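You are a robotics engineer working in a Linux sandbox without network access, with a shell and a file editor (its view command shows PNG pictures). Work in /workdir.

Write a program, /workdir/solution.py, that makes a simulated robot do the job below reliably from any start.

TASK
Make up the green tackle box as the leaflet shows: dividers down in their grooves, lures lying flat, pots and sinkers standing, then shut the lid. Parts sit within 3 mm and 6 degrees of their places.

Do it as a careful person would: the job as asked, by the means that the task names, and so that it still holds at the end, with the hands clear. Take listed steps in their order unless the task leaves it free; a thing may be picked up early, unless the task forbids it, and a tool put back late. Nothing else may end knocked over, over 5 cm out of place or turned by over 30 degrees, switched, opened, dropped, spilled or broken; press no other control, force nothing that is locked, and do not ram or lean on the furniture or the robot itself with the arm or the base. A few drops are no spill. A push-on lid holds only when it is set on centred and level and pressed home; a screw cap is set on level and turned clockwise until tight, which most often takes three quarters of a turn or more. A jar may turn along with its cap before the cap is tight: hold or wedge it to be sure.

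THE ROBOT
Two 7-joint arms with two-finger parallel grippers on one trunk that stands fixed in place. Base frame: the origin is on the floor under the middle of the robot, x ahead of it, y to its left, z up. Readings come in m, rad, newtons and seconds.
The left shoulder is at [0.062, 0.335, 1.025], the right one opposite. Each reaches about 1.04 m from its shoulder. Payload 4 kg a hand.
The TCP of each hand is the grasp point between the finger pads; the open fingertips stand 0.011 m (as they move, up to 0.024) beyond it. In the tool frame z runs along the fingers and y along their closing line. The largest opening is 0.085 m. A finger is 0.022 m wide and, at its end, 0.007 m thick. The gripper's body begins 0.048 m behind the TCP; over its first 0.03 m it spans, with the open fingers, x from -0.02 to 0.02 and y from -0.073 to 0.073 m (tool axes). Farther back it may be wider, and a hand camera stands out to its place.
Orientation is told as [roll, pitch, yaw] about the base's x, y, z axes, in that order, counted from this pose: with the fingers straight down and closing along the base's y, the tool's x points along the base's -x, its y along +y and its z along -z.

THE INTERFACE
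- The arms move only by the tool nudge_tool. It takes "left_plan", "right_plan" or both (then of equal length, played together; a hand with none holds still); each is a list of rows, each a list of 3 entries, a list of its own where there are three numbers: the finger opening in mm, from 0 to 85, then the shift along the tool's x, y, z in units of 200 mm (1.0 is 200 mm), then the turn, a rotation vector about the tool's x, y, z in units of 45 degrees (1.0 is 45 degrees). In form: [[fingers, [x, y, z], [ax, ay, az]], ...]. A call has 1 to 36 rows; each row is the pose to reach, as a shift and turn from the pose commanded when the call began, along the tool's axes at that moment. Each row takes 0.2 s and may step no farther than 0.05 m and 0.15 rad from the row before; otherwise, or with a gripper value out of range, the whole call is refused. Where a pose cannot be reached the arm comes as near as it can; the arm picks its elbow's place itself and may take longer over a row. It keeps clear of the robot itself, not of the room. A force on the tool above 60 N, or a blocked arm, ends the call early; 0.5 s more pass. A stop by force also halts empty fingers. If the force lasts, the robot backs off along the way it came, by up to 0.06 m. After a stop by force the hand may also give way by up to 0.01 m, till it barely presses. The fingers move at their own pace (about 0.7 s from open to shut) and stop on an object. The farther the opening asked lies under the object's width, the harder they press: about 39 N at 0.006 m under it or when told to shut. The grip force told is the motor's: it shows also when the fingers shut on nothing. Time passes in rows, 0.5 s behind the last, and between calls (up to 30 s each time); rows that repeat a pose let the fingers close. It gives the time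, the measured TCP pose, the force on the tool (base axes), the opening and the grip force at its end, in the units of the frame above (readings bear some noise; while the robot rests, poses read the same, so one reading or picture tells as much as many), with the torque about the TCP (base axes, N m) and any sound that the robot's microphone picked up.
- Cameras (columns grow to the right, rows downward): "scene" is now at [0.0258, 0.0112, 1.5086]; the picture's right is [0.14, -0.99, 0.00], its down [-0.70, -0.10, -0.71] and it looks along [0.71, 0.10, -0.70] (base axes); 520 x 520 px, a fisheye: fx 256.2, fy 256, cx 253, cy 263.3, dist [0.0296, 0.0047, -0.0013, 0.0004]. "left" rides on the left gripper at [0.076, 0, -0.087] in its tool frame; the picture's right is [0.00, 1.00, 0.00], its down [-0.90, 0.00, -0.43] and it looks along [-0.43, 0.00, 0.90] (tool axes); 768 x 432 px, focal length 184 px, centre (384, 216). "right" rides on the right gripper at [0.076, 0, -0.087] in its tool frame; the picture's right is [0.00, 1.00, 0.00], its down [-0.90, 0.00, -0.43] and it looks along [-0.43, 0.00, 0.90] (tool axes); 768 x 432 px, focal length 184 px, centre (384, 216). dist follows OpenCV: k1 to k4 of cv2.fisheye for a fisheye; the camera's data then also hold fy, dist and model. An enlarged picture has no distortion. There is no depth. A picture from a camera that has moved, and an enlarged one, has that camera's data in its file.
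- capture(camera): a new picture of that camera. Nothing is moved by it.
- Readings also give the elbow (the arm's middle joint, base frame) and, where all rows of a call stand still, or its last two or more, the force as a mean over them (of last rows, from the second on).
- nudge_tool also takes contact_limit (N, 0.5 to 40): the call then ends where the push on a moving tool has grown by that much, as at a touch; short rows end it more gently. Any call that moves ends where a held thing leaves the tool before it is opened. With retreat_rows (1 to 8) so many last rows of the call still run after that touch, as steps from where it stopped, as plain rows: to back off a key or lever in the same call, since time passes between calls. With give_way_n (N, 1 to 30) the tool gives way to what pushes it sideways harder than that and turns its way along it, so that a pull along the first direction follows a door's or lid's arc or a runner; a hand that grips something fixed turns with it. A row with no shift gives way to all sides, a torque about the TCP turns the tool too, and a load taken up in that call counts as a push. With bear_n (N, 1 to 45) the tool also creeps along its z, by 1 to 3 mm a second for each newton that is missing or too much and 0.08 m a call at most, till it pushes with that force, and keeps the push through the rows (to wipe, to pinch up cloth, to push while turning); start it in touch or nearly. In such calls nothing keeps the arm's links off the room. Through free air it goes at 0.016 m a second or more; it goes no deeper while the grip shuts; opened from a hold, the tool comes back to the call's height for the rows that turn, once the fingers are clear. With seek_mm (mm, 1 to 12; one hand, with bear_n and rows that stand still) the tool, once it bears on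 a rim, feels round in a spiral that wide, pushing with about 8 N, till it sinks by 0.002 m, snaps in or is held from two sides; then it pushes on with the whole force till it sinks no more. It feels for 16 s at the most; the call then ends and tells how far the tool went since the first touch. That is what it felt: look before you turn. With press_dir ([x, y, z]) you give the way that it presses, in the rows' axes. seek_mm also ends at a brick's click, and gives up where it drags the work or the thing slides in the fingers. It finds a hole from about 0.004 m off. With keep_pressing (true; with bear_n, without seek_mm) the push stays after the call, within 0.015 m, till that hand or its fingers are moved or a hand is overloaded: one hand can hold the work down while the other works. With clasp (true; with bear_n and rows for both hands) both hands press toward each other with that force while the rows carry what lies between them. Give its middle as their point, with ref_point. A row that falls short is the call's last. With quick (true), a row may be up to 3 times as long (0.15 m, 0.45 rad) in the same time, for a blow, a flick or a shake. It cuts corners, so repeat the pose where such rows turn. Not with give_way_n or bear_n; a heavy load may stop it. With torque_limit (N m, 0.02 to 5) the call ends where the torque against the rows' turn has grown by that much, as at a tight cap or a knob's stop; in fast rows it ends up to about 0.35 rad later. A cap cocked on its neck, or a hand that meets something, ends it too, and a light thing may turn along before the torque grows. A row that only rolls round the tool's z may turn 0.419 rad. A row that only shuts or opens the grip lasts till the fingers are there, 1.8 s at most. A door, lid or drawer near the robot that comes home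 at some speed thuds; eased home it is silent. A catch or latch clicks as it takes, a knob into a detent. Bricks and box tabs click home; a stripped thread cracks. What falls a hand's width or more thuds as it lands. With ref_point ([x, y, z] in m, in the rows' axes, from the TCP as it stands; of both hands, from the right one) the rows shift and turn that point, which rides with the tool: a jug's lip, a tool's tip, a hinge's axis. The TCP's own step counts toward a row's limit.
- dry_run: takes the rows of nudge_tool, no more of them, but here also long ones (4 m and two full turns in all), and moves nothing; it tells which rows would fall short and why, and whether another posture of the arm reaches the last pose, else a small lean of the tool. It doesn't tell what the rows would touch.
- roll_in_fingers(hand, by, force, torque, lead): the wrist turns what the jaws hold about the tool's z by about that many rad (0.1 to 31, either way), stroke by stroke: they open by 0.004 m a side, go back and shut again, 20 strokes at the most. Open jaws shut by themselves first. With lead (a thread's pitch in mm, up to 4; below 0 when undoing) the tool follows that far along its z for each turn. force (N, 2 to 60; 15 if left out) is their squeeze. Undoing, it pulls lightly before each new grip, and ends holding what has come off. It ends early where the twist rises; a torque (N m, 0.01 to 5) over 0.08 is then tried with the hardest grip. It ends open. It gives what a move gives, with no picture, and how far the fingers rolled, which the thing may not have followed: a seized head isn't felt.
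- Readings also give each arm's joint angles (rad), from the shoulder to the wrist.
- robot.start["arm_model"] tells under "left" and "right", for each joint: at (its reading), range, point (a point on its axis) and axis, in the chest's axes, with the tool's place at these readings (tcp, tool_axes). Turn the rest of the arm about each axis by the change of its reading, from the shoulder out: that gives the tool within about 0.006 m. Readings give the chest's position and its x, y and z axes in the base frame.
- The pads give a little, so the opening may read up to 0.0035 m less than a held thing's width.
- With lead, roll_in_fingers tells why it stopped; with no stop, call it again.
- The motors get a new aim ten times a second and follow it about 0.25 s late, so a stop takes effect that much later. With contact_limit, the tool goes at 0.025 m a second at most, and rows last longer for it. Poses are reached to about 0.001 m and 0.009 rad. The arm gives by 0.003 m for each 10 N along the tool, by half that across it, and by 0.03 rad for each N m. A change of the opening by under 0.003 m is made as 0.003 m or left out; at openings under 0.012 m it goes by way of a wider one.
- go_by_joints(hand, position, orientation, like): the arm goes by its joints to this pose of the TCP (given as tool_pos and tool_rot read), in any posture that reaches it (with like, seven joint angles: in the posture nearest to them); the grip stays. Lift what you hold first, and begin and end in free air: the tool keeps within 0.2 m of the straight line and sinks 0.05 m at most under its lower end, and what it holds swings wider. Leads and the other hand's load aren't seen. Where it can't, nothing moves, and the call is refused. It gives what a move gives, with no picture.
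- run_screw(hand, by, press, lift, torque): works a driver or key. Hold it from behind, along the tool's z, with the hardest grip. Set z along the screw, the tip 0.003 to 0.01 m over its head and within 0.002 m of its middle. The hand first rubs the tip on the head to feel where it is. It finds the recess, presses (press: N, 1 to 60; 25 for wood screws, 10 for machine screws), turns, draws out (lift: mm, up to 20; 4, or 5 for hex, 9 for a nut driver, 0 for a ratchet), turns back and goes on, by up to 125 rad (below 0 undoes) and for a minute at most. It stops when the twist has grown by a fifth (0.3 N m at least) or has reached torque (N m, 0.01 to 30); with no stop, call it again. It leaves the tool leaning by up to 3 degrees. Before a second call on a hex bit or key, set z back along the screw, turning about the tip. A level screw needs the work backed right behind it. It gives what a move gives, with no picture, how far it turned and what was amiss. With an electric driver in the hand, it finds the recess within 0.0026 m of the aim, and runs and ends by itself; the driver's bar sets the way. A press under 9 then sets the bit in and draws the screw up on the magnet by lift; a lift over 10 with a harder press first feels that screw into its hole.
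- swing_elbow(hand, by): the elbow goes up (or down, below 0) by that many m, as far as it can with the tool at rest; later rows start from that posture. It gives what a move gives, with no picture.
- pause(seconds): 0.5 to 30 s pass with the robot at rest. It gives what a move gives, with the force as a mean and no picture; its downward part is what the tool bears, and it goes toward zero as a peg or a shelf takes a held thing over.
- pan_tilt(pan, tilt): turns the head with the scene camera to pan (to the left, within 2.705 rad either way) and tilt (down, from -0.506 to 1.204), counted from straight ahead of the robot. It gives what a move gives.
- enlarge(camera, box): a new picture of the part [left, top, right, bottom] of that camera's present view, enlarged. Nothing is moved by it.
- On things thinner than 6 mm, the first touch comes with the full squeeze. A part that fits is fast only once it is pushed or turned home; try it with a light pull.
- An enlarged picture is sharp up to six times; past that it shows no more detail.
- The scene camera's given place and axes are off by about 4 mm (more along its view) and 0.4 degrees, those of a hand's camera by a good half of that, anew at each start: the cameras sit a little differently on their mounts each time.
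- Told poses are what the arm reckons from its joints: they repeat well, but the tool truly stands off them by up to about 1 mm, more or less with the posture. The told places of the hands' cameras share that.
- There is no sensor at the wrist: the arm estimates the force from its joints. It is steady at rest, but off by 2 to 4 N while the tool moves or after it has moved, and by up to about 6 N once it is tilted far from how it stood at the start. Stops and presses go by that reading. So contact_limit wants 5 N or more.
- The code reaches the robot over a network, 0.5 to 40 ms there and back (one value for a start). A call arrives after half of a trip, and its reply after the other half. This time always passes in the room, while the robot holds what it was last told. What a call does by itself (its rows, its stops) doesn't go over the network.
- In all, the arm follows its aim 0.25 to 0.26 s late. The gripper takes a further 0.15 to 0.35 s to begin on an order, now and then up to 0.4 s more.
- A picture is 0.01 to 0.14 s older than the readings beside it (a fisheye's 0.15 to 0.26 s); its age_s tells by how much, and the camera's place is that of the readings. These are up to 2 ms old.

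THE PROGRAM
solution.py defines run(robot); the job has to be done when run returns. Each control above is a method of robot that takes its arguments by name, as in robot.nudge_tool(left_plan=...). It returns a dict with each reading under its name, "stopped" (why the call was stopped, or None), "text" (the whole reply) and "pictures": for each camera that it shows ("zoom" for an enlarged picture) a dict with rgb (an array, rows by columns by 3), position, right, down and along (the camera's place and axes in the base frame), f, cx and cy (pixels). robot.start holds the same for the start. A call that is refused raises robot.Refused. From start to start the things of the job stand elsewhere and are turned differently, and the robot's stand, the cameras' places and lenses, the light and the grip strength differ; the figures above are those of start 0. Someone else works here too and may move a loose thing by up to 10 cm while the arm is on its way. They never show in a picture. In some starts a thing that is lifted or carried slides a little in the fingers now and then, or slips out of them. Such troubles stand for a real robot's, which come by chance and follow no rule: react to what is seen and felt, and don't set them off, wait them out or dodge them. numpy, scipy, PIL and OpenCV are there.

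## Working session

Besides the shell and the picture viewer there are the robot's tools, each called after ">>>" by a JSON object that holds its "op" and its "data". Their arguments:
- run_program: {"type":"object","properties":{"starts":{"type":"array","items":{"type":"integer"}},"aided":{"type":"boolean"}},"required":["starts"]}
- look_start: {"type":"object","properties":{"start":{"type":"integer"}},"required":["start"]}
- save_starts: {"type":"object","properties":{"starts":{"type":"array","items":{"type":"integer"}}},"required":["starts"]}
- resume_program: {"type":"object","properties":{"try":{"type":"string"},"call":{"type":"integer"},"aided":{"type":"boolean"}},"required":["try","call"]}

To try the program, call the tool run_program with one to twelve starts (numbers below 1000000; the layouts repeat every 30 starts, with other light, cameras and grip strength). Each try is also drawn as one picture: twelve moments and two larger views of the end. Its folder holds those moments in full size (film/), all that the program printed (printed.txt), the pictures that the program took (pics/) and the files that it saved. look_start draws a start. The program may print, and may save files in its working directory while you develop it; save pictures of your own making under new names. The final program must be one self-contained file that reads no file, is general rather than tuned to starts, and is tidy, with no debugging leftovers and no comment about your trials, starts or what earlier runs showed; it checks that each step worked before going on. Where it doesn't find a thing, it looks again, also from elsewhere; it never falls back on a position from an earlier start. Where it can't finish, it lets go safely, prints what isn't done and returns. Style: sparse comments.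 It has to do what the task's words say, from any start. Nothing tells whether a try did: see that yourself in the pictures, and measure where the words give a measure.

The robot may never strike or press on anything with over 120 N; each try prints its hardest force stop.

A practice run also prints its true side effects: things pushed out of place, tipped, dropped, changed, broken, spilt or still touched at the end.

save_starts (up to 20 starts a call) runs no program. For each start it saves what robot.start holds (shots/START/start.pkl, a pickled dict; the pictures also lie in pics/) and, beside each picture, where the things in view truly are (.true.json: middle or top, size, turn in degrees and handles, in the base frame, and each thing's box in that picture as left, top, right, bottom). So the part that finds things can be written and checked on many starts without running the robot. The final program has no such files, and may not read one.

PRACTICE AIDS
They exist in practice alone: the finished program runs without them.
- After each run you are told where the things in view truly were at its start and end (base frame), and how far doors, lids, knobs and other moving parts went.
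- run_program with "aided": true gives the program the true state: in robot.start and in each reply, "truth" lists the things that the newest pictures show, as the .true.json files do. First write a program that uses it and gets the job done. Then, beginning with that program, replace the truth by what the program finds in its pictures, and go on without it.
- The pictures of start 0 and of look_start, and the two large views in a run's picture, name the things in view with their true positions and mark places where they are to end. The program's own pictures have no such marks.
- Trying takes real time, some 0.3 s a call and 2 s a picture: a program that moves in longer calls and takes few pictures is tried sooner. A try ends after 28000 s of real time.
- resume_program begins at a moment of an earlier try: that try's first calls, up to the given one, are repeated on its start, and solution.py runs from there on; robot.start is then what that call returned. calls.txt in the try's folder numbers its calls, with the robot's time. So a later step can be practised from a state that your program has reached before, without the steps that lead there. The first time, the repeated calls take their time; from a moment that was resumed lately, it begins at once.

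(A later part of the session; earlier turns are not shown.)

```bash
cd /workdir; sed -n 420,900p src/f_job.py
```

```text
                return self.put(stance)
        raise Stuck(f"no room to put the {here.kind.name} down")

    def flatten(self, lure):
        """Rolls a lure onto its flat under the shut fingertips, if need be; tells whether it was."""
        rig, height = self.rig, lure.kind.height
        stance = self.planner.touch(lure.T, fingertips((10, 0, height / MM), (180, 150, 210)), 0, lure)
        if stance is None:
            lure.rolled = False
            return False
        hand = stance.hand

        def tips(above):
            return shifted(lure.T @ stance.hold.tool, above * Z)

        def hover():
            if self.world.off_box(lure.place) < 0:
                self.see_box(14 * MM)
            self.see(lure, 14 * MM, 15 * DEG)
            return lure.T

        self.enter(stance)
        before = hover()
        for stroke in range(7):
            rig.approach(hand, tips(14 * MM))
            roll = self.see_roll(lure, 5 * MM, 4 * DEG)
            if not lure.rolled or stroke == 6:
                break
            rig.settle(hand, tips(8 * MM), 0.6 * MM)
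            rig.slide(hand, tips(-5 * MM), 0.003, touch=5)
            rig.nudge(hand, -0.8 * MM * Z)
            gone = 0
            if stroke % 3 == 2 and roll <= -28 * DEG:
                roll = -roll
            for _ in range(3):
                way = np.clip(gone + (roll + DEG) * height, -9 * MM, 9 * MM) - gone
                rig.nudge(hand, way * lure.T[:3, 1], 2 * MM)
                lure.T, gone = shifted(lure.T, way / 2 * lure.T[:3, 1]), gone + way
                roll = self.see_roll(lure, 5 * MM, 4 * DEG)
                if abs(roll + DEG) < 1.2 * DEG or abs(gone) > 8.9 * MM:
                    break
            rig.nudge(hand, 4 * MM * Z, MM)
        lure.rolled = False
        self.leave()
        lure.T = hover() if stroke else before
        return stroke > 0

    def coax(self, thing, stance, way):
        """Draws a thing along under the shut fingertips, then finds it again."""
        rig, hand, before = self.rig, stance.hand, thing.place
        self.enter(stance)
        if self.world.off_box(before) < 0:
            self.see_box(14 * MM)
        self.see(thing, 5 * MM, 8 * DEG)
        tips = shifted(stance.T @ stance.hold.tool, thing.place - before)
        self.world.loose.remove(thing)
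        self.suspect(thing.place + way / 2)
        rig.settle(hand, shifted(tips, 0.025 * Z), 0.6 * MM)
        if rig.slide(hand, shifted(tips, -8 * MM * Z), 4 * MM, touch=5):
            rig.nudge(hand, (-1.2 if thing.kind.form == "lure" else -2.2) * MM * Z, MM)
            rig.nudge(hand, way, 3 * MM, touch=12)
        rig.nudge(hand, 5 * MM * Z, 2 * MM)
        self.leave()

    def draw_box(self, by):
        stance = self.planner.touch(self.world.box, wall_holds(), 8)
        if stance is None:
            raise Stuck("the box is out of reach")
        self.enter(stance)
        self.see_box(14 * MM)
        self.rig.approach(self.hand, shifted(self.world.box @ stance.hold.tool, 0.35 * stance.lift))
        self.see_box(2 * MM)
        self.pinch(self.world.box, stance)
        try:
            self.rig.approach(self.hand, shifted(self.tool(), by), 4 * MM)
        finally:
            self.rig.grip(self.hand, stance.opening)
        self.world.move_box(shifted(self.world.box, by))
        self.drawn, self.box_measured = self.drawn + by, False
        self.leave()
        self.survey()

    def lower_lid(self, hand, q, style):
        rig, world = self.rig, self.world
        self.travel(hand, q, LID_OPENING)
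        self.see_box(14 * MM)
        self.see_lid([world.lid])
        path = lid_path(world.box, world.lid, *style)
        self.exit = self.tool()[:3, 3], Z
        rig.approach(hand, shifted(path[0], 0.03 * Z))
        rig.approach(hand, path[0], 0.008)
        rig.follow(hand, path[1:])
        rig.nudge(hand, -0.012 * world.box[:3, 1], 2 * MM)
        self.exit = self.tool()[:3, 3] + 0.08 * Z, Z
        self.leave()
        self.see_lid([3 * DEG, world.lid])

    def latch(self):
        """Presses the lid's edge down until it stays there; tells whether it does. A jolt would roll the lures."""
        stance = self.planner.supposing(lid=0).touch(self.world.box, fingertips((0, -55, 48), range(0, 360, 90)), 0)
        if stance is None:
            raise Stuck("the lid's catch is out of reach")
        rig, hand, above = self.rig, stance.hand, self.world.box @ stance.hold.tool

        def feel():
            rig.approach(hand, above)
            if not rig.slide(hand, shifted(above, -0.02 * Z), 0.6 * MM, touch=5):
                raise Trouble("the lid isn't where it was")
            return 48 + (self.tool() - above)[2, 3] / MM

        self.enter(stance)
        ajar = feel()
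        for _ in range(60):
            if "click" in rig.now["text"] or rig.now[hand + "_force"][2] > 46:
                break
            rig.nudge(hand, -MM * Z, 0.6 * MM)
        rig.nudge(hand, 0.014 * Z, MM)
        shut = feel() < max(39, ajar - 2)
        rig.nudge(hand, 5 * MM * Z, MM)
        self.leave()
        return shut


# ---------------------------------------------------------------- the job

LEEWAY = 0.046


class Job(Handler):
    """Chooses each next step from what is known of the table."""

    def __init__(self, robot):
        super().__init__(robot)
        self.order = list(range(len(LEAFLET)))
        self.places, self.prepared, self.checked, self.shut = [], False, False, False

    def run(self):
        for hand in HANDS:
            self.calibrate(hand)
        upset = True
        while not self.shut:
            try:
                if upset:
                    self.regroup()
                upset = False
                self.step()
            except Trouble as trouble:
                print(f"Looking again: {trouble}")
                self.count("get on", None, 40)
                upset = True

    def regroup(self):
        if self.held:
            self.rig.grip(self.hand, self.rig.asked[self.hand])
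            if not self.holding():
                self.held = None
                self.suspect(self.tool()[:3, 3])
                self.hold.price += 2 * (self.tries["slip", self.hold] > 0)
                self.tries["slip", self.hold] += 1
        self.checked = False
        self.leave()
        self.survey()

    def step(self):
        world = self.world
        rolled = [thing for thing in world.loose if thing.rolled]
        flipped = [thing for thing in world.loose if thing.flipped and thing.tilt < 15 * DEG and thing not in world.strays()]
        likely = [thing for thing in self.vague() if not self.hints or apart(pose(self.hints[-1]), thing.T)[0] < 0.15]
        if not world.missing() and not self.vague():
            self.hints, self.places = [], []
        if self.held:
            self.set_down()
        elif world.lid < 20 * DEG:
            self.finish()
        elif self.box_in_doubt:
            self.inspect()
        elif likely:
            self.count("make things out", None, 40)
            self.confirm(likely[0])
        elif flipped:
            self.turn_over(flipped[0])
        elif rolled:
            self.count("flatten", rolled[0].kind, 10)
            self.flatten(rolled[0])
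            self.book(rolled[0])
        elif world.strays() and not self.hints:
            self.clear(max(world.strays(), key=lambda thing: thing.place[2]))
        elif world.missing() or self.vague():
            self.hunt()
        elif not self.prepared:
            self.prepare()
        elif world.due():
            self.pack()
        elif np.linalg.norm(self.drawn) > LEEWAY:
            self.draw_box(-self.drawn)
        elif not self.checked:
            self.check()
        else:
            self.count("shut the lid", None, 5)
            way = self.planner.lid_way()
            self.lower_lid(*way) if way else self.make_room(Planner.lid_way, -X)

    def prepare(self):
        """While the box is empty, draws it a little, if that frees what lies under its lid or brings it into reach."""
        world = self.world
        covered = [thing for thing in world.loose if world.off_box(thing.place) < 0.17 and not self.planner.gets(thing)]
        self.prepared = True
        toward = unit((world.box[:3, 3] - covered[0].place) * [1, 1, 0]) if covered else -X
        if covered or not self.planner.reaches_all():
            with contextlib.suppress(Stuck):
                self.make_room(lambda planner: all(map(planner.gets, covered)) and planner.reaches_all(), toward, LEEWAY)

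    def open_slots(self):
        """The slots that may be filled now."""
        stage = next((stage for stage in STAGES if set(stage) - set(self.world.packed)), ())
        return [slot for slot in self.order if slot in stage and slot not in self.world.packed]

    def fill(self, move, slot):
        self.count("pack", slot, 10)
        self.checked = False
        self.carry(move)

    def pack(self):
        world, planner, slots = self.world, self.planner, self.open_slots()
        reached = list(filter(planner.reaches, slots))
        if not reached:
            return self.make_room(lambda planner: planner.reaches(slots[0]), -X)
        for slot in reached:
            things = [thing for thing in world.loose if thing.kind is LEAFLET[slot][0]]
            if move := cheapest(planner.pack(thing, slot) for thing in things):
                return self.fill(move, slot)
            if self.tries["relay", slot] < 6 and (move := next(filter(None, map(planner.relay, things)), None)):
                self.tries["relay", slot] += 1
                return self.carry(move)
            self.order.append(self.order.pop(self.order.index(slot)))
        self.fetch(things[0])

    def make_room(self, helps, toward, most=0.15):
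        """Draws the box to a place where the next step can be done."""
        self.count("make room", None, 6)
        for T in self.planner.box_places(toward, most):
            if helps(self.planner.supposing(box=T)):
                return self.draw_box((T - self.world.box)[:3, 3])
        raise Stuck("the next step is out of reach")

    def clear(self, stray):
        """Moves a stray to its seat or out of the box; what keeps the fingers from it comes out first."""
        world, planner = self.world, self.planner
        slot, seat = world.seating(stray)
        off, askew = apart(seat, stray.T)
        near = stray.fit and stray.kind is not DIVIDER and off < 0.024 and askew < 40 * DEG and not hidden(
            apply(seat, stray.kind.middle), stray.place[None], world.parts(stray))[0]
        self.checked = False
        if near and stray.kind.form == "lure" and stray.rolled is None:
            self.flatten(stray)
            return self.book(stray)
        stance = near and self.tries["pack", slot] < 6 and planner.shove(stray, seat)
        if stance:
            self.count("pack", slot, 10)
            return self.shove(stray, stance)
        move = (near or slot in self.open_slots()) and planner.pack(stray, slot)
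        if move:
            return self.fill(move, slot)
        if near and self.tries["pack", slot] < 5 and self.book(stray, 5):
            self.tries["pack", slot] = 5
            return
        self.count("clear the box", None, 40)
        self.box_in_doubt = True
        move = next(filter(None, map(planner.relay, [stray] + [thing for thing in world.strays() if thing is not stray])), None)
        if move:
            return self.carry(move)
        by = (seat - stray.T)[:3, 3] * [1, 1, 0] if near else world.to_open(stray)
        stroke = np.linalg.norm(by) > 2 * MM and self.tries["coax", stray.kind] % 6 < 5 and planner.stroke(stray, by)
        self.tries["coax", stray.kind] += 1
        if stroke:
            return self.coax(stray, *stroke)
        row = np.sign(apply(inverse(world.box), stray.place)[1])
        for slot in sorted(world.packed, key=lambda slot: np.linalg.norm(world.part(slot).place - stray.place) + (LEAFLET[slot][1] != row)):
            part = world.unpack(slot)
            move = planner.relay(part) if np.linalg.norm(part.place - stray.place) < 0.08 else None
            if move:
                return self.carry(move)
            self.book(part)
        if not self.tries["coax", stray.kind] % 6 == 0:
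            raise Stuck(f"the {stray.kind.name} can't be got out of the box")

    def turn_over(self, lure):
        """A lure on its edge is rolled flat and looked at again; one on its wrong side is turned over."""
        self.tries["turn over", lure.kind] += 1
        if self.tries["turn over", lure.kind] > 12:
            lure.flipped = False
        elif lure.rolled is None:
            lure.sure = not self.flatten(lure)
        elif move := self.planner.overturn(lure):
            self.carry(move)
        else:
            self.fetch(lure)

    def fetch(self, thing):
        """Gets a thing that can't be taken as it should be into the open: by hand, or by drawing the box away."""
        planner = self.planner
        self.count("get at a part", thing.kind, 16)
        if move := planner.relay(thing):
            return self.carry(move)
        for way in planner.ways_out(thing) if not self.world.racked(thing) and self.tries["get at a part", thing.kind] % 4 else ():
            if stance := thing.upright and thing.kind is not DIVIDER and planner.shove(thing, shifted(thing.T, way)):
                return self.shove(thing, stance, way)
            if stroke := planner.stroke(thing, way):
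                return self.coax(thing, *stroke)
        self.make_room(lambda planner: planner.relay(thing), unit(self.world.box[:3, 3] - thing.place))

    def hunt(self):
        """Looks for what is missing: where it was lost, in and behind the box, in the rack, then all over."""
        world = self.world
        if self.hints:
            self.places.insert(0, self.hints.pop())
        if not self.places:
            self.count("find everything", None, 3)
            self.box_in_doubt, self.doubts = True, []
            self.places = [*([world.rack[:3, 3]] if world.rack is not None and world.missing()[DIVIDER] else []),
                           *apply(world.box, corners((-70, 70), 170, 10)),
                           *grid(np.arange(world.front + 0.09, 0.8, 0.19), np.arange(world.wall - 0.1, -0.65, -0.2), [TABLE + 0.01])]
        else:
            self.search(self.places.pop(0))

    def check(self):
        """The last look into the box, with a close one at each lure."""
        self.count("check", None, 12)
        self.inspect()
        self.checked = not self.world.due()
        for slot in [slot for slot in self.world.packed if LEAFLET[slot][0].form == "lure"] * self.checked:
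            lying, lure = self.world.packed[slot], self.world.unpack(slot)
            if self.flatten(lure):
                self.checked &= self.tries["check", None] > 6
                self.book(lure)
            else:
                lure.T = self.world.box @ lying
                self.world.pack(lure, slot)

    def finish(self):
        for thing in self.world.strays():
            self.book(thing)
        if self.world.due():
            raise Stuck("the lid has fallen shut")
        self.count("latch the lid", None, 3)
        self.shut = self.latch()

    def withdraw(self):
        """Lets go of whatever is held, low over the table, and takes the hands away."""
        for action in (self.leave, lambda: self.held and self.set_down(), self.leave, self.park):
            try:
                action()
            except (Trouble, Stuck) as trouble:
                print(f"While withdrawing: {trouble}")


def run(robot):
    job = Job(robot)
    try:
        job.run()
    except (Stuck, Trouble) as reason:
        left = [LEAFLET[slot][0].name for slot in job.world.due()] + ["shutting the lid"]
        print(f"Stopped: {reason}. Not done: {', '.join(left)}.")
    job.withdraw()
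    if job.shut:
        print("The tackle box is made up and shut.")
```

```bash
cd /workdir; sed -n 1,330p src/e_plan.py
```

```text
# ---------------------------------------------------------------- planning

LID_OPENING = 24


class World:
    """What stands where. Packed parts are kept by their place in the leaflet, in the box's frame."""

    def __init__(self):
        self.front = self.wall = self.box = self.lid = self.rack = None
        self.cards, self.loose, self.packed = [], [], {}

    def floors(self):
        table = block((self.front / MM, self.back() / MM), (-1200, self.wall / MM), (TABLE / MM - 40, TABLE / MM))
        return np.vstack([table, placed(self.box, BOX_BODY[0])])

    def back(self):
        return max([self.front + 0.63] + [card[0, 3] + 0.17 for card in self.cards])

    def room(self):
        wall, back = self.wall / MM, self.back() / MM
        return np.vstack([block((-500, 1500), (wall, wall + 300), (0, 2500), 8),
                          block((back, back + 300), (-1500, 1500), (0, 2500), 12),
                          block((-150, 147), (-600, 600), (0, 900), 8), block((-60, 70), (-60, 60), (0, 1600), 20)]
                         + [placed(card, CARD_BODY) for card in self.cards])

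    def part(self, slot):
        return Thing(LEAFLET[slot][0], self.box @ self.packed[slot], sure=True)

    def things(self, without=None):
        return [thing for thing in self.loose + [self.part(slot) for slot in self.packed]
                if without is None or thing.kind is not without.kind or apart(thing.T, without.T)[0] > MM]

    def rack_body(self):
        return RACK_BODY[:0] if self.rack is None else placed(self.rack, RACK_BODY)

    def parts(self, without=None):
        return np.vstack([placed(self.box, BOX_BODY[1:]), self.rack_body()]
                         + [placed(thing.T, thing.kind.body) for thing in self.things(without)])

    def obstacles(self, without=None):
        return np.vstack([self.room(), self.parts(without), placed(lid_pose(self.box, self.lid), LID_BODY)])

    def blocks(self):
        return np.vstack([self.floors(), self.obstacles()])

    def screens(self, without=None):
        """The blocks that can't be seen through."""
        return np.vstack([self.parts(without), placed(lid_pose(self.box, self.lid), LID_OPAQUE)])

    def off_box(self, place):
        """How far outside the box's outline a place lies."""
        return (np.abs(apply(inverse(self.box), place))[..., :2] - [0.123, 0.0605]).max(-1)

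    def veiled(self, place):
        """Whether a place lies under the open lid."""
        x, y, _ = apply(inverse(self.box), place)
        return abs(x) < 0.14 and 0.06 < y < 0.15

    def over_rack(self, place):
        return self.rack is not None and (np.abs(apply(inverse(self.rack), place)[:2]) < [0.1, 0.02]).all()

    def racked(self, thing):
        return thing.kind is DIVIDER and thing.upright and self.over_rack(thing.place)

    def floor_under(self, place):
        return self.seat(0)[2, 3] if self.off_box(place) < 0 else TABLE + 6 * MM * self.over_rack(place)

    def move_rack(self, T):
        """Where the rack isn't known any more, nor are the dividers in it."""
        for thing in list(filter(self.racked, self.loose)):
            if T is None:
                self.loose.remove(thing)
            else:
                thing.T = T @ inverse(self.rack) @ thing.T
        self.rack = T

    def move_box(self, T):
        for thing in self.loose:
            if self.off_box(thing.place) < 0:
                thing.T = T @ inverse(self.box) @ thing.T
        self.box = T

    def seat(self, slot):
        _, row, number = LEAFLET[slot]
        return self.box @ pose(np.array([groove(number), row * ROW, FLOOR]) * MM)

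    def missing(self):
        return Counter(kind for kind, _, _ in LEAFLET) - Counter(thing.kind for thing in self.things())

    def due(self):
        return [slot for slot in range(len(LEAFLET)) if slot not in self.packed]

    def strays(self):
        return [thing for thing in self.loose if self.off_box(thing.place) < 3 * MM]

    def seating(self, thing):
        """The nearest free slot for a thing, and the pose in that seat which is most like its own."""
        slot = min((slot for slot in self.due() if LEAFLET[slot][0] is thing.kind),
                   key=lambda slot: apart(self.seat(slot), thing.T)[0])
        if thing.kind.round and thing.upright:
            return slot, pose(self.seat(slot)[:3, 3], thing.T[:3, :3])
        return slot, min(spun(self.seat(slot), 180), key=lambda T: apart(T, thing.T)[1])

    def to_open(self, thing):
        """The way from a thing in the box to the middle line of its row, clear of what stands across that."""
        x, y, _ = apply(inverse(self.box), thing.place)
        spot, along = apply(self.box, [x, np.sign(y) * ROW * MM, 12 * MM]), self.box[:3, 0]
        ahead, back = 0.1 * depths(spot, 0.1 * np.array([along, -along]), self.parts(thing))
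        wanted = min(0.048, (ahead + back) / 2)
        return (spot - thing.place) * [1, 1, 0] + along * (max(0, wanted - back) - max(0, wanted - ahead))

    def pack(self, thing, slot):
        """A divider's groove tells its place better than a picture does."""
        self.loose.remove(thing)
        self.packed[slot] = inverse(self.box) @ (self.seat(slot) if thing.kind is DIVIDER else thing.T)

    def unpack(self, slot):
        self.loose.append(self.part(slot))
        del self.packed[slot]
        return self.loose[-1]

    def releases(self, slot):
        """The poses in which a part may be let go at its seat."""
        return spun(self.seat(slot), 5 if LEAFLET[slot][0].form == "pot" else 180)


class Hold:
    """A way to hold a part: a point of it lies at pad (across, up from the tip); all in mm.

    The fingers are asked for squeeze less than the width. In the box they let go at drop over the seat.
    """

    def __init__(self, point, rot, width, pad=(0, 0), price=0.0, squeeze=5.5, drop=0.0):
        self.width, self.price, self.squeeze, self.drop = width, price, squeeze, drop * MM
        self.tool = pose((np.array(point) - rot @ [pad[0], 0, tip_depth(width) - pad[1]]) * MM, rot)


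def pitched(pitch, heading=0, roll=0):
    return turn(Z * heading * DEG) @ turn(X * roll * DEG) @ turn(Y * pitch * DEG) @ DOWN


PITCHES = (0, 12, -12, 25, -25, 40, -40)


def corner(pitch):
    """The place on a pitched pad's end that is to meet a part: the lower, the more it is pitched."""
    return -11 * np.clip(pitch / 45, -1, 1), 0


@functools.cache
def packing_holds(kind):
    """The holds that leave the fingers room at the part's seat."""
    if kind is DIVIDER:
        beside_sinker = [Hold((0, y, z), pitched(pitch, 90), 2.5, corner(pitch), 4)
                         for y, z in ((11, 19.5), (15, 22)) for pitch in (45, -45)]
        return beside_sinker + [Hold((0, 0, 29.5), pitched(pitch, 90), 2.5, (0, bite - abs(pitch) / 15), price)
                                for pitch in PITCHES for bite, price in ((13, 0), (6, 3))]
    if kind is SINKER:
        return [Hold((0, 0, z), pitched(45, 0, roll), 16.3, corner(45), price + abs(roll) / 2, drop=19.8 - z)
                for z, price in ((5, 0), (7, 2)) for roll in (0, 2, -2)]
    if kind.round:
        return [Hold((0, 0, z - abs(pitch) / 30), pitched(pitch), 28, corner(pitch), price)
                for pitch in PITCHES for z, price in ((19, 0), (22.5, 4))]
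    return [Hold((12 * (kind is not CRANK), 0, 4.5), pitched(pitch, heading), kind.width, corner(pitch))
            for pitch in PITCHES for heading in (0, 180)]


@functools.cache
def all_holds(kind):
    """Every sound pinch on a part, from all sides and with any part of the pads."""
    across, ends, faces = np.eye(3), turn(X * 90 * DEG), turn(Z * 90 * DEG)
    if kind is DIVIDER:
        pinches = [((0, y, z), faces, 2.5, abs(y) / 30) for y in (0, -18, 18) for z in (8, 21.5)]
        pinches += [((0, 0, z), across, 55, 0.5) for z in (5.5, 14.75, 24)]
        pinches += [((0, y, 14.75), ends, 29.5, 0.5 + abs(y) / 30) for y in (0, -15, 15)]
    elif kind is SINKER:
        pinches = [((0, 0, 7), across, 16, 0), ((0, 0, 13), across, 14.5, 1), ((0, 0, 11), ends, 22, 2)]
    elif kind.round:
        pinches = [((0, 0, z), across, 27.5, price) for z, price in ((13, 0), (22, 0.3), (24, 2), (4, 1.5))]
        pinches += [((x, 0, 13), ends, 26, 0.5 - x / 5) for x in (0, -9)]
    else:
        pinches = [((x, 0, kind.height / 2 / MM), turn(Z * yaw * DEG) @ turn(X * roll * DEG), kind.width,
                    abs(yaw) / 12 + abs(roll) / 10 + abs(x - 10) / 10)
                   for x in (10, 0) for yaw in (0, 25, -25) for roll in (0, 15, -15)]
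    pads = [((0, 9), 0), ((0, 5), 0.2), ((0, 2), 0.8)] + [
        ((side * x, up), price) for x, up, price in ((7, 4, 0.6), (3.5, 1.5, 1), (9.5, 1.5, 1.5)) for side in (1, -1)]
    return [Hold(point, frame @ turn(Y * angle * DEG) @ DOWN @ turn(Z * flip), width, pad, price + extra,
                 1.7 if kind is SINKER and width < 16 else 5.5)  # a hard squeeze pushes a taper out of the fingers
            for point, frame, width, price in pinches for angle in range(0, 360, 15) for flip in (0, np.pi)
            for pad, extra in pads[:2 if width < 3 else None]]


def sliding_holds(kind):
    """Pinches that needn't bear a part's weight: at its top, or on a lure anywhere along it or at its ends."""
    if kind is SINKER:
        return [Hold((0, 0, z), pitched(pitch), width, corner(pitch), price, squeeze)
                for pitch in PITCHES for z, width, price, squeeze in ((5, 16.3, 0, 5.5), (13, 14.2, 2, 1.7))]
    if kind.round:
        return [Hold((0, 0, z), pitched(pitch), 28, corner(pitch), price) for pitch in PITCHES for z, price in ((22, 0), (23.8, 2))]
    points = skin(kind, 600)[0] / MM
    pinches = [(x, 0, 2 * points[np.abs(points[:, 0] - x) < 11, 1].max(), abs(x - 8) / 12)
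               for x in np.arange(points[:, 0].min() + 4, points[:, 0].max(), 1)] + [(0, 90, np.ptp(points[:, 0]) - 1, 4)]
    return [Hold((x, 0, 5.5), pitched(pitch, heading + half, roll), width, corner(pitch), price + abs(roll) / 5)
            for x, heading, width, price in pinches for half in (0, 180)
            for pitch, roll in ((0, 0), (20, 0), (-20, 0), (0, 7), (0, -7))]


def fingertips(point, headings):
    """Shut fingers, set down on a point; the first heading is the best."""
    return [Hold(point, pitched(pitch, heading), 0, (-11 * np.sign(pitch), 0), 2.0 * (heading != headings[0]))
            for pitch in PITCHES for heading in headings]


def wall_holds():
    return [Hold((groove(number), -57.5, RIM), pitched(pitch, heading), 7, (0, 7))
            for number in (1.5, 3.5, 4.5, 6.5, 8.5) for pitch in (0, 25, -25) for heading in (0, 180)]


def lid_path(box, opened, along, flip, pitch, lean):
    """Tool poses that straddle the lid's edge: the far finger tips it over, the near one lets it down."""
    path = []
    for angle in [*np.linspace(opened / DEG + 4, 84, 9), *np.linspace(68, 15 - 0.36 * lean, 13)]:
        leaning = turn(X * np.interp(angle, [20, 70], [lean, 0]) * DEG)
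        rot = leaning @ turn(Y * pitch * DEG) @ turn(Z * flip * DEG) @ DOWN
        edge = apply(lid_pose(pose(), angle * DEG), np.array([along, 1 - LID_LENGTH, 1]) * MM)
        aside = leaning @ Y * (-10.5 if angle > 75 else 10.5)
        path.append(pose(edge + (aside - rot[:, 2] * (tip_depth(LID_OPENING) - np.interp(angle, [10, 60], [7, 12]))) * MM, rot))
    return box @ np.array(path)


# How a hand meets a part at pose T: with that opening, from the posture q, which lies at lift above it.
Stance = namedtuple("Stance", "price hand hold T opening lift q")
Move = namedtuple("Move", "price thing pick put")


def cheapest(options):
    return min(filter(None, options), key=lambda option: option.price, default=None)


def lean_price(tools):
    lean = np.arccos(np.clip(-tools[..., 2, 2], -1, 1)) / DEG
    return np.where(lean < 62, (lean / 42) ** 2, np.inf)


class Planner:
    SWIVELS = np.array([0, 0.35, -0.35, 0.7, -0.7, 1.1, -1.1])

    def __init__(self, rig, world):
        self.rig, self.world = rig, world
        self.shunned = {hand: [] for hand in HANDS}

    def supposing(self, **changes):
        """A planner for a world that differs from this one."""
        other = copy.copy(self)
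        other.world = copy.copy(self.world)
        vars(other.world).update(changes)
        return other

    def other_arm(self, hand, parked=False):
        other = HANDS[hand == "left"]
        T, links = self.rig.chains[other].links(PARKED if parked else self.rig.joints(other))
        return np.vstack([links[0], placed(T[0], block((-70, 70), (-70, 70), (-240, 25), 25))])

    def postures(self, hand, paths, fixed):
        """For each path of tool poses, the price and the first posture of the arm's best way along it."""
        chain, count = self.rig.chains[hand], len(self.SWIVELS)
        swivel, q, first = np.tile(self.SWIVELS, len(paths)), None, None
        price, fixed = 0.4 * np.abs(swivel), np.vstack([fixed, self.world.floors(), self.other_arm(hand, parked=True)])
        for T in np.repeat(paths, count, axis=0).transpose(1, 0, 2, 3):
            before = q
            q, sound = chain.solve(T, swivel, q)
            first = q if first is None else first
            gap = clearance(chain.links(q)[1], fixed)
            sound &= (gap > 0) & (np.abs(q[:, 6]) < 2.85) & (np.abs(q[:, 5]) > 0.25) & (q[:, 3] > 0.3)
            if before is not None:
                sound &= np.abs(q - before).max(1) < 1
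            for posture in self.shunned[hand]:
                sound &= np.abs(q - posture).max(1) > 0.25
            strain = 6 * np.maximum(0, 0.75 - q[:, 3]) + 2 * np.maximum(0, 0.6 - np.abs(q[:, 5])) + 0.05 * q[:, 6] ** 2
            price += np.where(sound, strain + 60 * (0.03 - gap), np.inf) / paths.shape[1]
        best = price.reshape(-1, count).argmin(1) + count * np.arange(len(paths))
        return price[best], first[best]

    def stances(self, hold, poses, margins, fixed, body=None, slanted=False):
        """Each hand's best stance at one of the poses, the fingers open by one of the margins (mm)."""
        poses = poses[np.isfinite(lean_price(poses @ hold.tool))]
        shut = placed(poses @ hold.tool, gripper(hold.width))
        room = clearance(shut, self.world.floors()) if len(poses) else np.zeros(0)
        if (room > -MM).any():
            poses, room = (a[(room > -MM) & (clearance(shut, fixed) > 0.2 * MM)] for a in (poses, room))
        if not (room > -MM).any():
            return {}
        tools = poses @ hold.tool
        lifts, price = np.tile(0.07 * Z, (len(poses), 1)), lean_price(tools) + np.maximum(0, 1 - room / MM)
        if slanted:
            lifts, price = np.vstack([lifts, -0.11 * tools[:, :3, 2]]), np.append(price, price + 1)
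            poses, tools = np.tile(poses, (2, 1, 1)), np.tile(tools, (2, 1, 1))
        paths = np.repeat(tools[:, None], 6, axis=1)
        paths[..., :3, 3] += lifts[:, None] * np.array([1, 0.7, 0.45, 0.25, 0.1, 0])[:, None]
        gaps = np.array([clearance(placed(paths, gripper(min(85, hold.width + margin))).reshape(len(paths), -1, 16), fixed)
                         for margin in margins])
        tight = np.where(gaps > 0.2 * MM, 3 / (1 + np.abs(gaps) / MM) - 20 * gaps + 0.7 * np.arange(len(margins))[:, None], np.inf)
        price += tight.min(0)
        openings = np.minimum(85, hold.width + np.array(margins)[tight.argmin(0)])
        for opening in set(openings):
            price[(openings == opening) & (clearance(placed(paths[:, 0], gripper(opening)), fixed) < 3 * MM)] = np.inf
        if body is not None:
            load = placed(paths[:, :3] @ inverse(hold.tool), body).reshape(len(paths), -1, 16)
            price[clearance(load, fixed) < -1.5 * MM] = np.inf
        free, found = np.flatnonzero(np.isfinite(price)), {}
        for hand in HANDS if len(free) else ():
            strain, q = self.postures(hand, paths[free][:, [0, -1]], fixed)
            best = (strain + price[free]).argmin()
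            k = free[best]
            if np.isfinite(strain[best]):
                found[hand] = Stance(strain[best] + price[k], hand, hold, poses[k], openings[k], lifts[k], q[best])
        return found

    def puts(self, kind, hold, targets, fixed):
        boxed = self.world.off_box(targets[0, :3, 3]) < 0
        margin = {"divider": 6.5, "sinker": 4}.get(kind.form, 2) if boxed else 9
        return self.stances(hold, pose(boxed * hold.drop * Z) @ targets, (margin,), fixed, kind.body)

    def move(self, thing, choices, holds):
        """The cheapest stances in which one hand takes a thing and puts it down, or None.

        Each choice is a stack of poses to put it in; a later one counts only if the earlier ones fail.
```

```bash
cd /workdir; sed -n 330,570p src/e_plan.py
```

```text
        Each choice is a stack of poses to put it in; a later one counts only if the earlier ones fail.
        """
        kind, fixed, picks = thing.kind, self.world.obstacles(thing), {}
        poses = spun(thing.T, 15 if kind.round else 180 if kind is DIVIDER else 360)
        first = np.array([hold.price + lean_price(poses @ hold.tool).min() for hold in holds])
        for targets in choices:
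            bounds = first + [lean_price(targets @ hold.tool).min() for hold in holds]
            best, least = None, np.inf
            for k in np.argsort(bounds, kind="stable"):
                if bounds[k] >= least - (1.5 if len(holds) > 100 else 0):
                    break
                if k not in picks:
                    picks[k] = self.stances(holds[k], poses, (17, 9, 4), fixed, kind.body, slanted=True)
                puts = self.puts(kind, holds[k], targets, fixed) if picks[k] else {}
                for hand in (hand for hand in puts if hand in picks[k]):
                    price = holds[k].price + picks[k][hand].price + puts[hand].price
                    if price < least:
                        best, least = Move(price, thing, picks[k][hand], puts[hand]), price
            if best:
                return best

    def fits(self, thing, stance):
        """Whether the fingers still have room where the thing has turned out to be."""
        path = np.array([shifted(thing.T @ stance.hold.tool, share * stance.lift) for share in (0, 0.15, 0.35)])
        return clearance(placed(path, gripper(stance.opening)), self.world.obstacles(thing)).min() > 0

    def pack(self, thing, slot):
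        return self.move(thing, [self.world.releases(slot)], packing_holds(thing.kind)) if thing.fit else None

    def relay(self, thing):
        """A move that stands a thing in the open, or at least lays it there; or None."""
        return self.move(thing, self.rests(thing), packing_holds(thing.kind) + all_holds(thing.kind))

    def overturn(self, lure):
        """A move that stands a lure on its head, leaning so far that it falls onto its other side; or None."""
        leans = [turn(Y * angle * DEG) for angle in (120, 114, 106)]
        leans = [pose(-Z * (lure.kind.cloud @ rot[2]).min(), rot) for rot in leans]
        return self.move(lure, [spots @ lean for lean in leans for spots in self.clearings(lure)[:2]], all_holds(lure.kind))

    def ahead(self, slot, loose=()):
        """A planner for the time when a slot's turn has come."""
        seats = [inverse(self.world.box) @ self.world.seat(before) for before in range(slot)]
        return self.supposing(loose=list(loose), packed=dict(enumerate(seats)))

    def gets(self, thing):
        """Whether a thing can be picked up when its turn has come, even if the lid hangs a little lower."""
        slot = self.world.seating(thing)[0]
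        then = self.ahead(slot, [thing]).supposing(lid=self.world.lid + 6 * DEG)
        return bool(then.pack(thing, slot) or not self.world.racked(thing) and then.relay(thing))

    def reaches(self, slot):
        kind, fixed = LEAFLET[slot][0], self.world.obstacles()
        return any(self.puts(kind, hold, self.world.releases(slot), fixed) for hold in packing_holds(kind))

    def reaches_all(self):
        """Whether the box can be filled and shut where it stands."""
        return all(self.ahead(slot).reaches(slot) for slot in range(len(LEAFLET))) and bool(self.lid_way())

    def shove(self, thing, seat):
        """A stance from which the fingers pinch a thing and slide it to a seat, or None."""
        fixed, found = self.world.obstacles(thing), []
        spins = spun(pose(), 15 if thing.kind.round else 360)
        for hold, margin in itertools.product(sliding_holds(thing.kind), (7, 3.5)):
            free = clearance(placed(seat @ spins @ hold.tool, gripper(min(85, hold.width + margin))), fixed) > 0.2 * MM
            for stance in self.stances(hold, thing.T @ spins[free], (margin,), fixed).values() if free.any() else ():
                found.append(stance._replace(price=stance.price + hold.price - margin / 3))
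        return cheapest(found)

    def clearings(self, thing):
        """Clear places on the table, the handiest first, each in all headings."""
        spots = grid(np.arange(self.world.front + 0.09, 0.66, 0.03), np.arange(-0.4, 0.37, 0.04), [TABLE + 0.02])
        gap = clearance(rods(spots, spots + 0.15 * Z, 0)[:, None], self.world.obstacles(thing), 0.11)
        price = np.linalg.norm(spots[:, :2] - [0.47, 0], axis=1) - 5 * gap + 0.5 * np.linalg.norm(spots - thing.place, axis=1)
        kept = []
        for k in np.argsort(price):
            if gap[k] > 0.045 and all(np.linalg.norm(spots[k] - spot) > 0.1 for spot in kept):
                kept.append(spots[k])
        return [spun(flat_pose(*spot[:2]), 30) for spot in kept[:4]]

    def rests(self, thing):
        """Stacks of poses in which to put a thing on the table: standing, or else lying so that it can be stood up next."""
        kind, clearings = thing.kind, self.clearings(thing)
        standing = [np.vstack([spots, spots @ kind.flip]) if thing.flipped else spots for spots in clearings]
        lying = [spots @ kind.fallen for spots in clearings if kind.fallen is not None]
        then = self.supposing(loose=[other for other in self.world.loose if other is not thing])
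        yield from standing
        for poses in lying[:2]:
            if handy := [T for T in poses if then.move(Thing(kind, T), standing[:1], all_holds(kind))]:
                yield np.array(handy)
        yield from lying

    def touch(self, T, holds, margin, without=None):
        """The best stance at something that isn't to be lifted, or None."""
        fixed = self.world.obstacles(without)
        return cheapest(stance._replace(price=stance.price + hold.price) for hold in holds
                        for stance in self.stances(hold, T[None], (margin,), fixed).values())

    def stroke(self, thing, by):
        """A stance of the shut fingertips on top of a thing and their way, which draws or rolls it along; or None."""
        points = apply(thing.T, skin(thing.kind)[0])
        top = np.append(thing.place[:2], points[np.linalg.norm((points - thing.place)[:, :2], axis=1) < 9 * MM, 2].max())
        axis = thing.T[:3, 2 if thing.kind.round else 0]
        rolls = unit(np.cross(axis, Z)) * (thing.kind is not DIVIDER and abs(axis[2]) < 0.7)
        way = by + rolls * (np.clip(2 * by @ rolls, -0.018, 0.018) - by @ rolls)
        way *= min(1, 0.028 / np.linalg.norm(way))
        ahead = unit(by) @ self.world.box[:3, :3]
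        holds = [Hold(point, pitched(pitch, heading), 0, (-11 * np.sign(pitch), 0), point @ ahead / 16 + abs(pitch) / 12 + offset)
                 for heading in range(0, 360, 90) for pitch in (0, 20, -20) for x, y in grid((0, 4, -4, 8, -8), (0, 4, -4))
                 for point, offset in [(turn(Z * heading * DEG) @ (x, y, 0), np.hypot(x, y) / 8)] if not (pitch and x)]
        T, fixed = pose(top, self.world.box[:3, :3]), self.world.obstacles(thing)
        for share in (1, 0.6, 0.3):
            tools = np.array([shifted(T @ hold.tool, share * way - MM * Z) for hold in holds])
            free = clearance(placed(tools, gripper(0)), fixed) > 0.2 * MM
            stance = self.touch(T, itertools.compress(holds, free), 0, thing)
            if stance:
                return stance, share * way

    def ways_out(self, thing):
        """Short ways on the table that lead a thing away from what stands next to it; the best first."""
        ways, fixed = spun(pose(), 30)[:, :3, 0] * 0.024, self.world.obstacles(thing)
        paths = np.array([[shifted(thing.T, share * way) for share in (0, 0.3, 1)] for way in ways])
        now, on_way, then = clearance(placed(paths, thing.kind.body).reshape(3 * len(ways), -1, 16), fixed, 0.05).reshape(-1, 3).T
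        good = (on_way > now - MM) & (then > now + 6 * MM) & (paths[:, 2, 0, 3] > self.world.front + 0.05)
        return [ways[k] for k in np.argsort(-then)[:4] if good[k]]

    def box_places(self, toward, most):
        """Free places to draw the box to: the near ones first, and of those the most in the given direction."""
        world = self.world
        others = np.vstack([world.room(), world.rack_body()] + [
            placed(thing.T, thing.kind.body) for thing in world.loose if world.off_box(thing.place) > 0])
        body = np.vstack([BOX_OUTSIDE, placed(lid_pose(pose(), world.lid), LID_BODY)])
        now = clearance(placed(world.box[None], body), others)[0]
        for distance in np.arange(0.044, most, 0.033):
            for way in sorted(spun(pose(), 30)[:, :3, 0], key=lambda way: -way @ toward):
                path = np.array([shifted(world.box, way * distance * share) for share in np.linspace(0.2, 1, 5)])
                on_table = apply(path[-1], corners((-123, 123), (-61, 61), 0))[:, 0].min() > world.front
                if way @ toward > 0 and on_table and clearance(placed(path, body), others).min() > min(now, 4 * MM):
                    yield path[-1]

    def lid_way(self):
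        """The hand, its first posture and the style of the best way to shut the lid; or None."""
        world, found = self.world, []
        styles = list(itertools.product((-60, 60), (0, 180), (0, 20, -20), (25, 0)))
        paths = np.array([lid_path(world.box, world.lid, *style)[[0, 0, 8, 14, 21]] for style in styles])
        paths[:, 0, 2, 3] += 0.05
        price = np.array([(pitch / 20) ** 2 + (lean == 0) for _, _, pitch, lean in styles])
        price[clearance(placed(paths, gripper(LID_OPENING)).reshape(len(paths), -1, 16), world.room()) < 0] = np.inf
        for hand in HANDS:
            strain, q = self.postures(hand, paths, world.room())
            found += zip(strain + price, [hand] * len(q), q, styles)
        least, *way = min(found, key=lambda f: f[0])
        return way if np.isfinite(least) else None

    def lookout(self, place, distance):
        """A hand, and postures in which its camera sees a place from all round, if there are any."""
        fixed, found = self.world.blocks(), []
        lid = placed(lid_pose(self.world.box, self.world.lid), LID_BODY)
        ways = [pitched(0)] + [pitched(lean, heading) for lean in (17, 34, 50) for heading in range(0, 360, 30)]
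        tools = np.array([spun(pose(place - rot[:, 2] * (distance + more), rot), 30) for more in (0, 0.04, 0.09) for rot in ways])
        blind = [np.mean([hidden(eye, place[None], lid) for eye in (ring @ self.rig.mounts["left"])[::2, :3, 3]]) for ring in tools]
        gap = clearance(placed(tools, gripper(85)).reshape(len(tools), -1, 16), fixed)
        price = 3 * lean_price(tools[:, 0]) + 6 * np.array(blind) + 25 * np.linalg.norm(tools[:, 0, :3, 3] - place, axis=1)
        free = np.flatnonzero(gap > 0.012)
        for hand, roll in itertools.product(HANDS, (0, 6)) if len(free) else ():
            strain, q = self.postures(hand, tools[free][:, [roll]], fixed)
            best = (strain + price[free]).argmin()
            found.append((strain[best] + price[free[best]], hand, q[best]))
        price, hand, q = min(found, key=lambda f: f[0], default=(np.inf, None, None))
        return (hand, [np.append(q[:6], roll) for roll in (-2.3, -0.77, 0.77, 2.3)]) if np.isfinite(price) else (None, [])

    def may_grip(self, hand, opening):
        """Whether the fingers have room to go to an opening where they are."""
        sweep = np.vstack([gripper(width) for width in np.linspace(self.rig.width(hand), opening, 5)[1:]])
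        return clearance(placed(self.rig.tool(hand)[None], sweep), self.world.blocks())[0] > 2 * MM

    def low_ways(self, hand, start, goal):
        """Paths of postures, first those on which a load would do least harm if it fell: low, clear of box and edge."""
        chain, world, random = self.rig.chains[hand], self.world, np.random.default_rng(0)
        shares = np.array([0, 0.2, 0.5, 0.8, 1])[:, None]
        bends = random.normal(size=(400, 2, 3)) * [0.13, 0.13, 0.07] * np.linspace(0, 1, 400)[:, None, None] ** 0.5
        bends[..., 2] = np.abs(bends[..., 2])
        bends = np.array([(0, 0), (1, 0), (0.75, 0.75), (0, 1), (0, 0)]) @ bends
        line = np.tile(start + shares * (goal - start), (len(bends), 1))
        T = chain.forward(line)[0]
        places = T[0, :3, 3] + shares * (T[-1] - T[0])[:3, 3] + bends
        T[:, :3, 3] = places.reshape(-1, 3)
        q, sound = chain.solve(T, line[:, 2], line)
        sound &= np.abs(q - line).max(1) < 1.2
        track = np.linspace(places[:, :-1], places[:, 1:], 4)
        risk = 1 + 20 * bends[:, 1:, 2] + np.mean(2 * (world.off_box(track) < 0.01) + 3 * (track[..., 0] < world.front + 0.08), 0)
        order = np.argsort((risk * np.linalg.norm(np.diff(places, axis=1), axis=2)).sum(1))
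        return [[start, *q[5 * k + 1:5 * k + 4], goal] for k in order if sound[5 * k:5 * k + 5].all()]

    def route(self, hand, goal, load):
        """Postures that lead to the goal without touching anything. A load, in the tool's frame, goes in short, gentle legs."""
        chain, start = self.rig.chains[hand], self.rig.joints(hand)
        fixed = np.vstack([self.world.blocks(), self.other_arm(hand)])
        body = np.vstack([gripper(self.rig.width(hand)), *load])

        def gap(a, b):
            T, links = chain.links(np.linspace(a, b, 2 + int(np.abs(a - b)[:6].max() / 0.03 + abs(a - b)[6] / 0.15)))
            return clearance(np.concatenate([links, placed(T, body)], 1), fixed).min()

        def detours(q):
            T = chain.forward(q)[0][0]
            backed, sound = chain.solve(shifted(T, -0.09 * T[:3, 2])[None], q[2], q[None])
            return [q, *backed[sound], *(q + np.outer([0.15, 0.35], [0, -1, 0, 0, 0, 0, 0])),
                    np.concatenate([q[:1] - 0.5 * q[2], PARKED[1:6], q[6:]])]

        def legs(path):
            return [(a, b) for a, b in itertools.pairwise(path) if a is not b]

        def stops(a, b):
            return np.linspace(a, b, 2 + bool(load) * int(apart(*chain.forward([a, b])[0])[0] / 0.09))[1:]

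        paths = self.low_ways(hand, start, goal) if load else []
        paths += sorted(([start, a, b, goal] for a in detours(start) for b in detours(goal)),
                        key=lambda path: sum(np.abs(b - a).max() + 0.5 for a, b in legs(path)))
        paths += [[start, via, goal] for via in goal + np.random.default_rng(0).normal(0, 0.25, (80, 7)) * (np.arange(7) < 4)]
        first, last, best = gap(start, start), gap(goal, goal), (-np.inf, None)
        for path in map(legs, paths):
            spare = np.inf
            for a, b in path[::-1]:
                have, room = gap(a, b), min(first if a is start else 1, max(last, MM) if b is goal else 1)
                spare = min(spare, have - min(room, 0.025) + 3 * MM) if have >= min(room - MM, 4 * MM) else -np.inf
                if spare <= best[0]:
                    break
            else:
                best = spare, path
            if best[0] >= 0:
                break
        if best[1] is None:
            raise Blocked("no free way for the arm")
        return [q for leg in best[1] for q in stops(*leg)]
```

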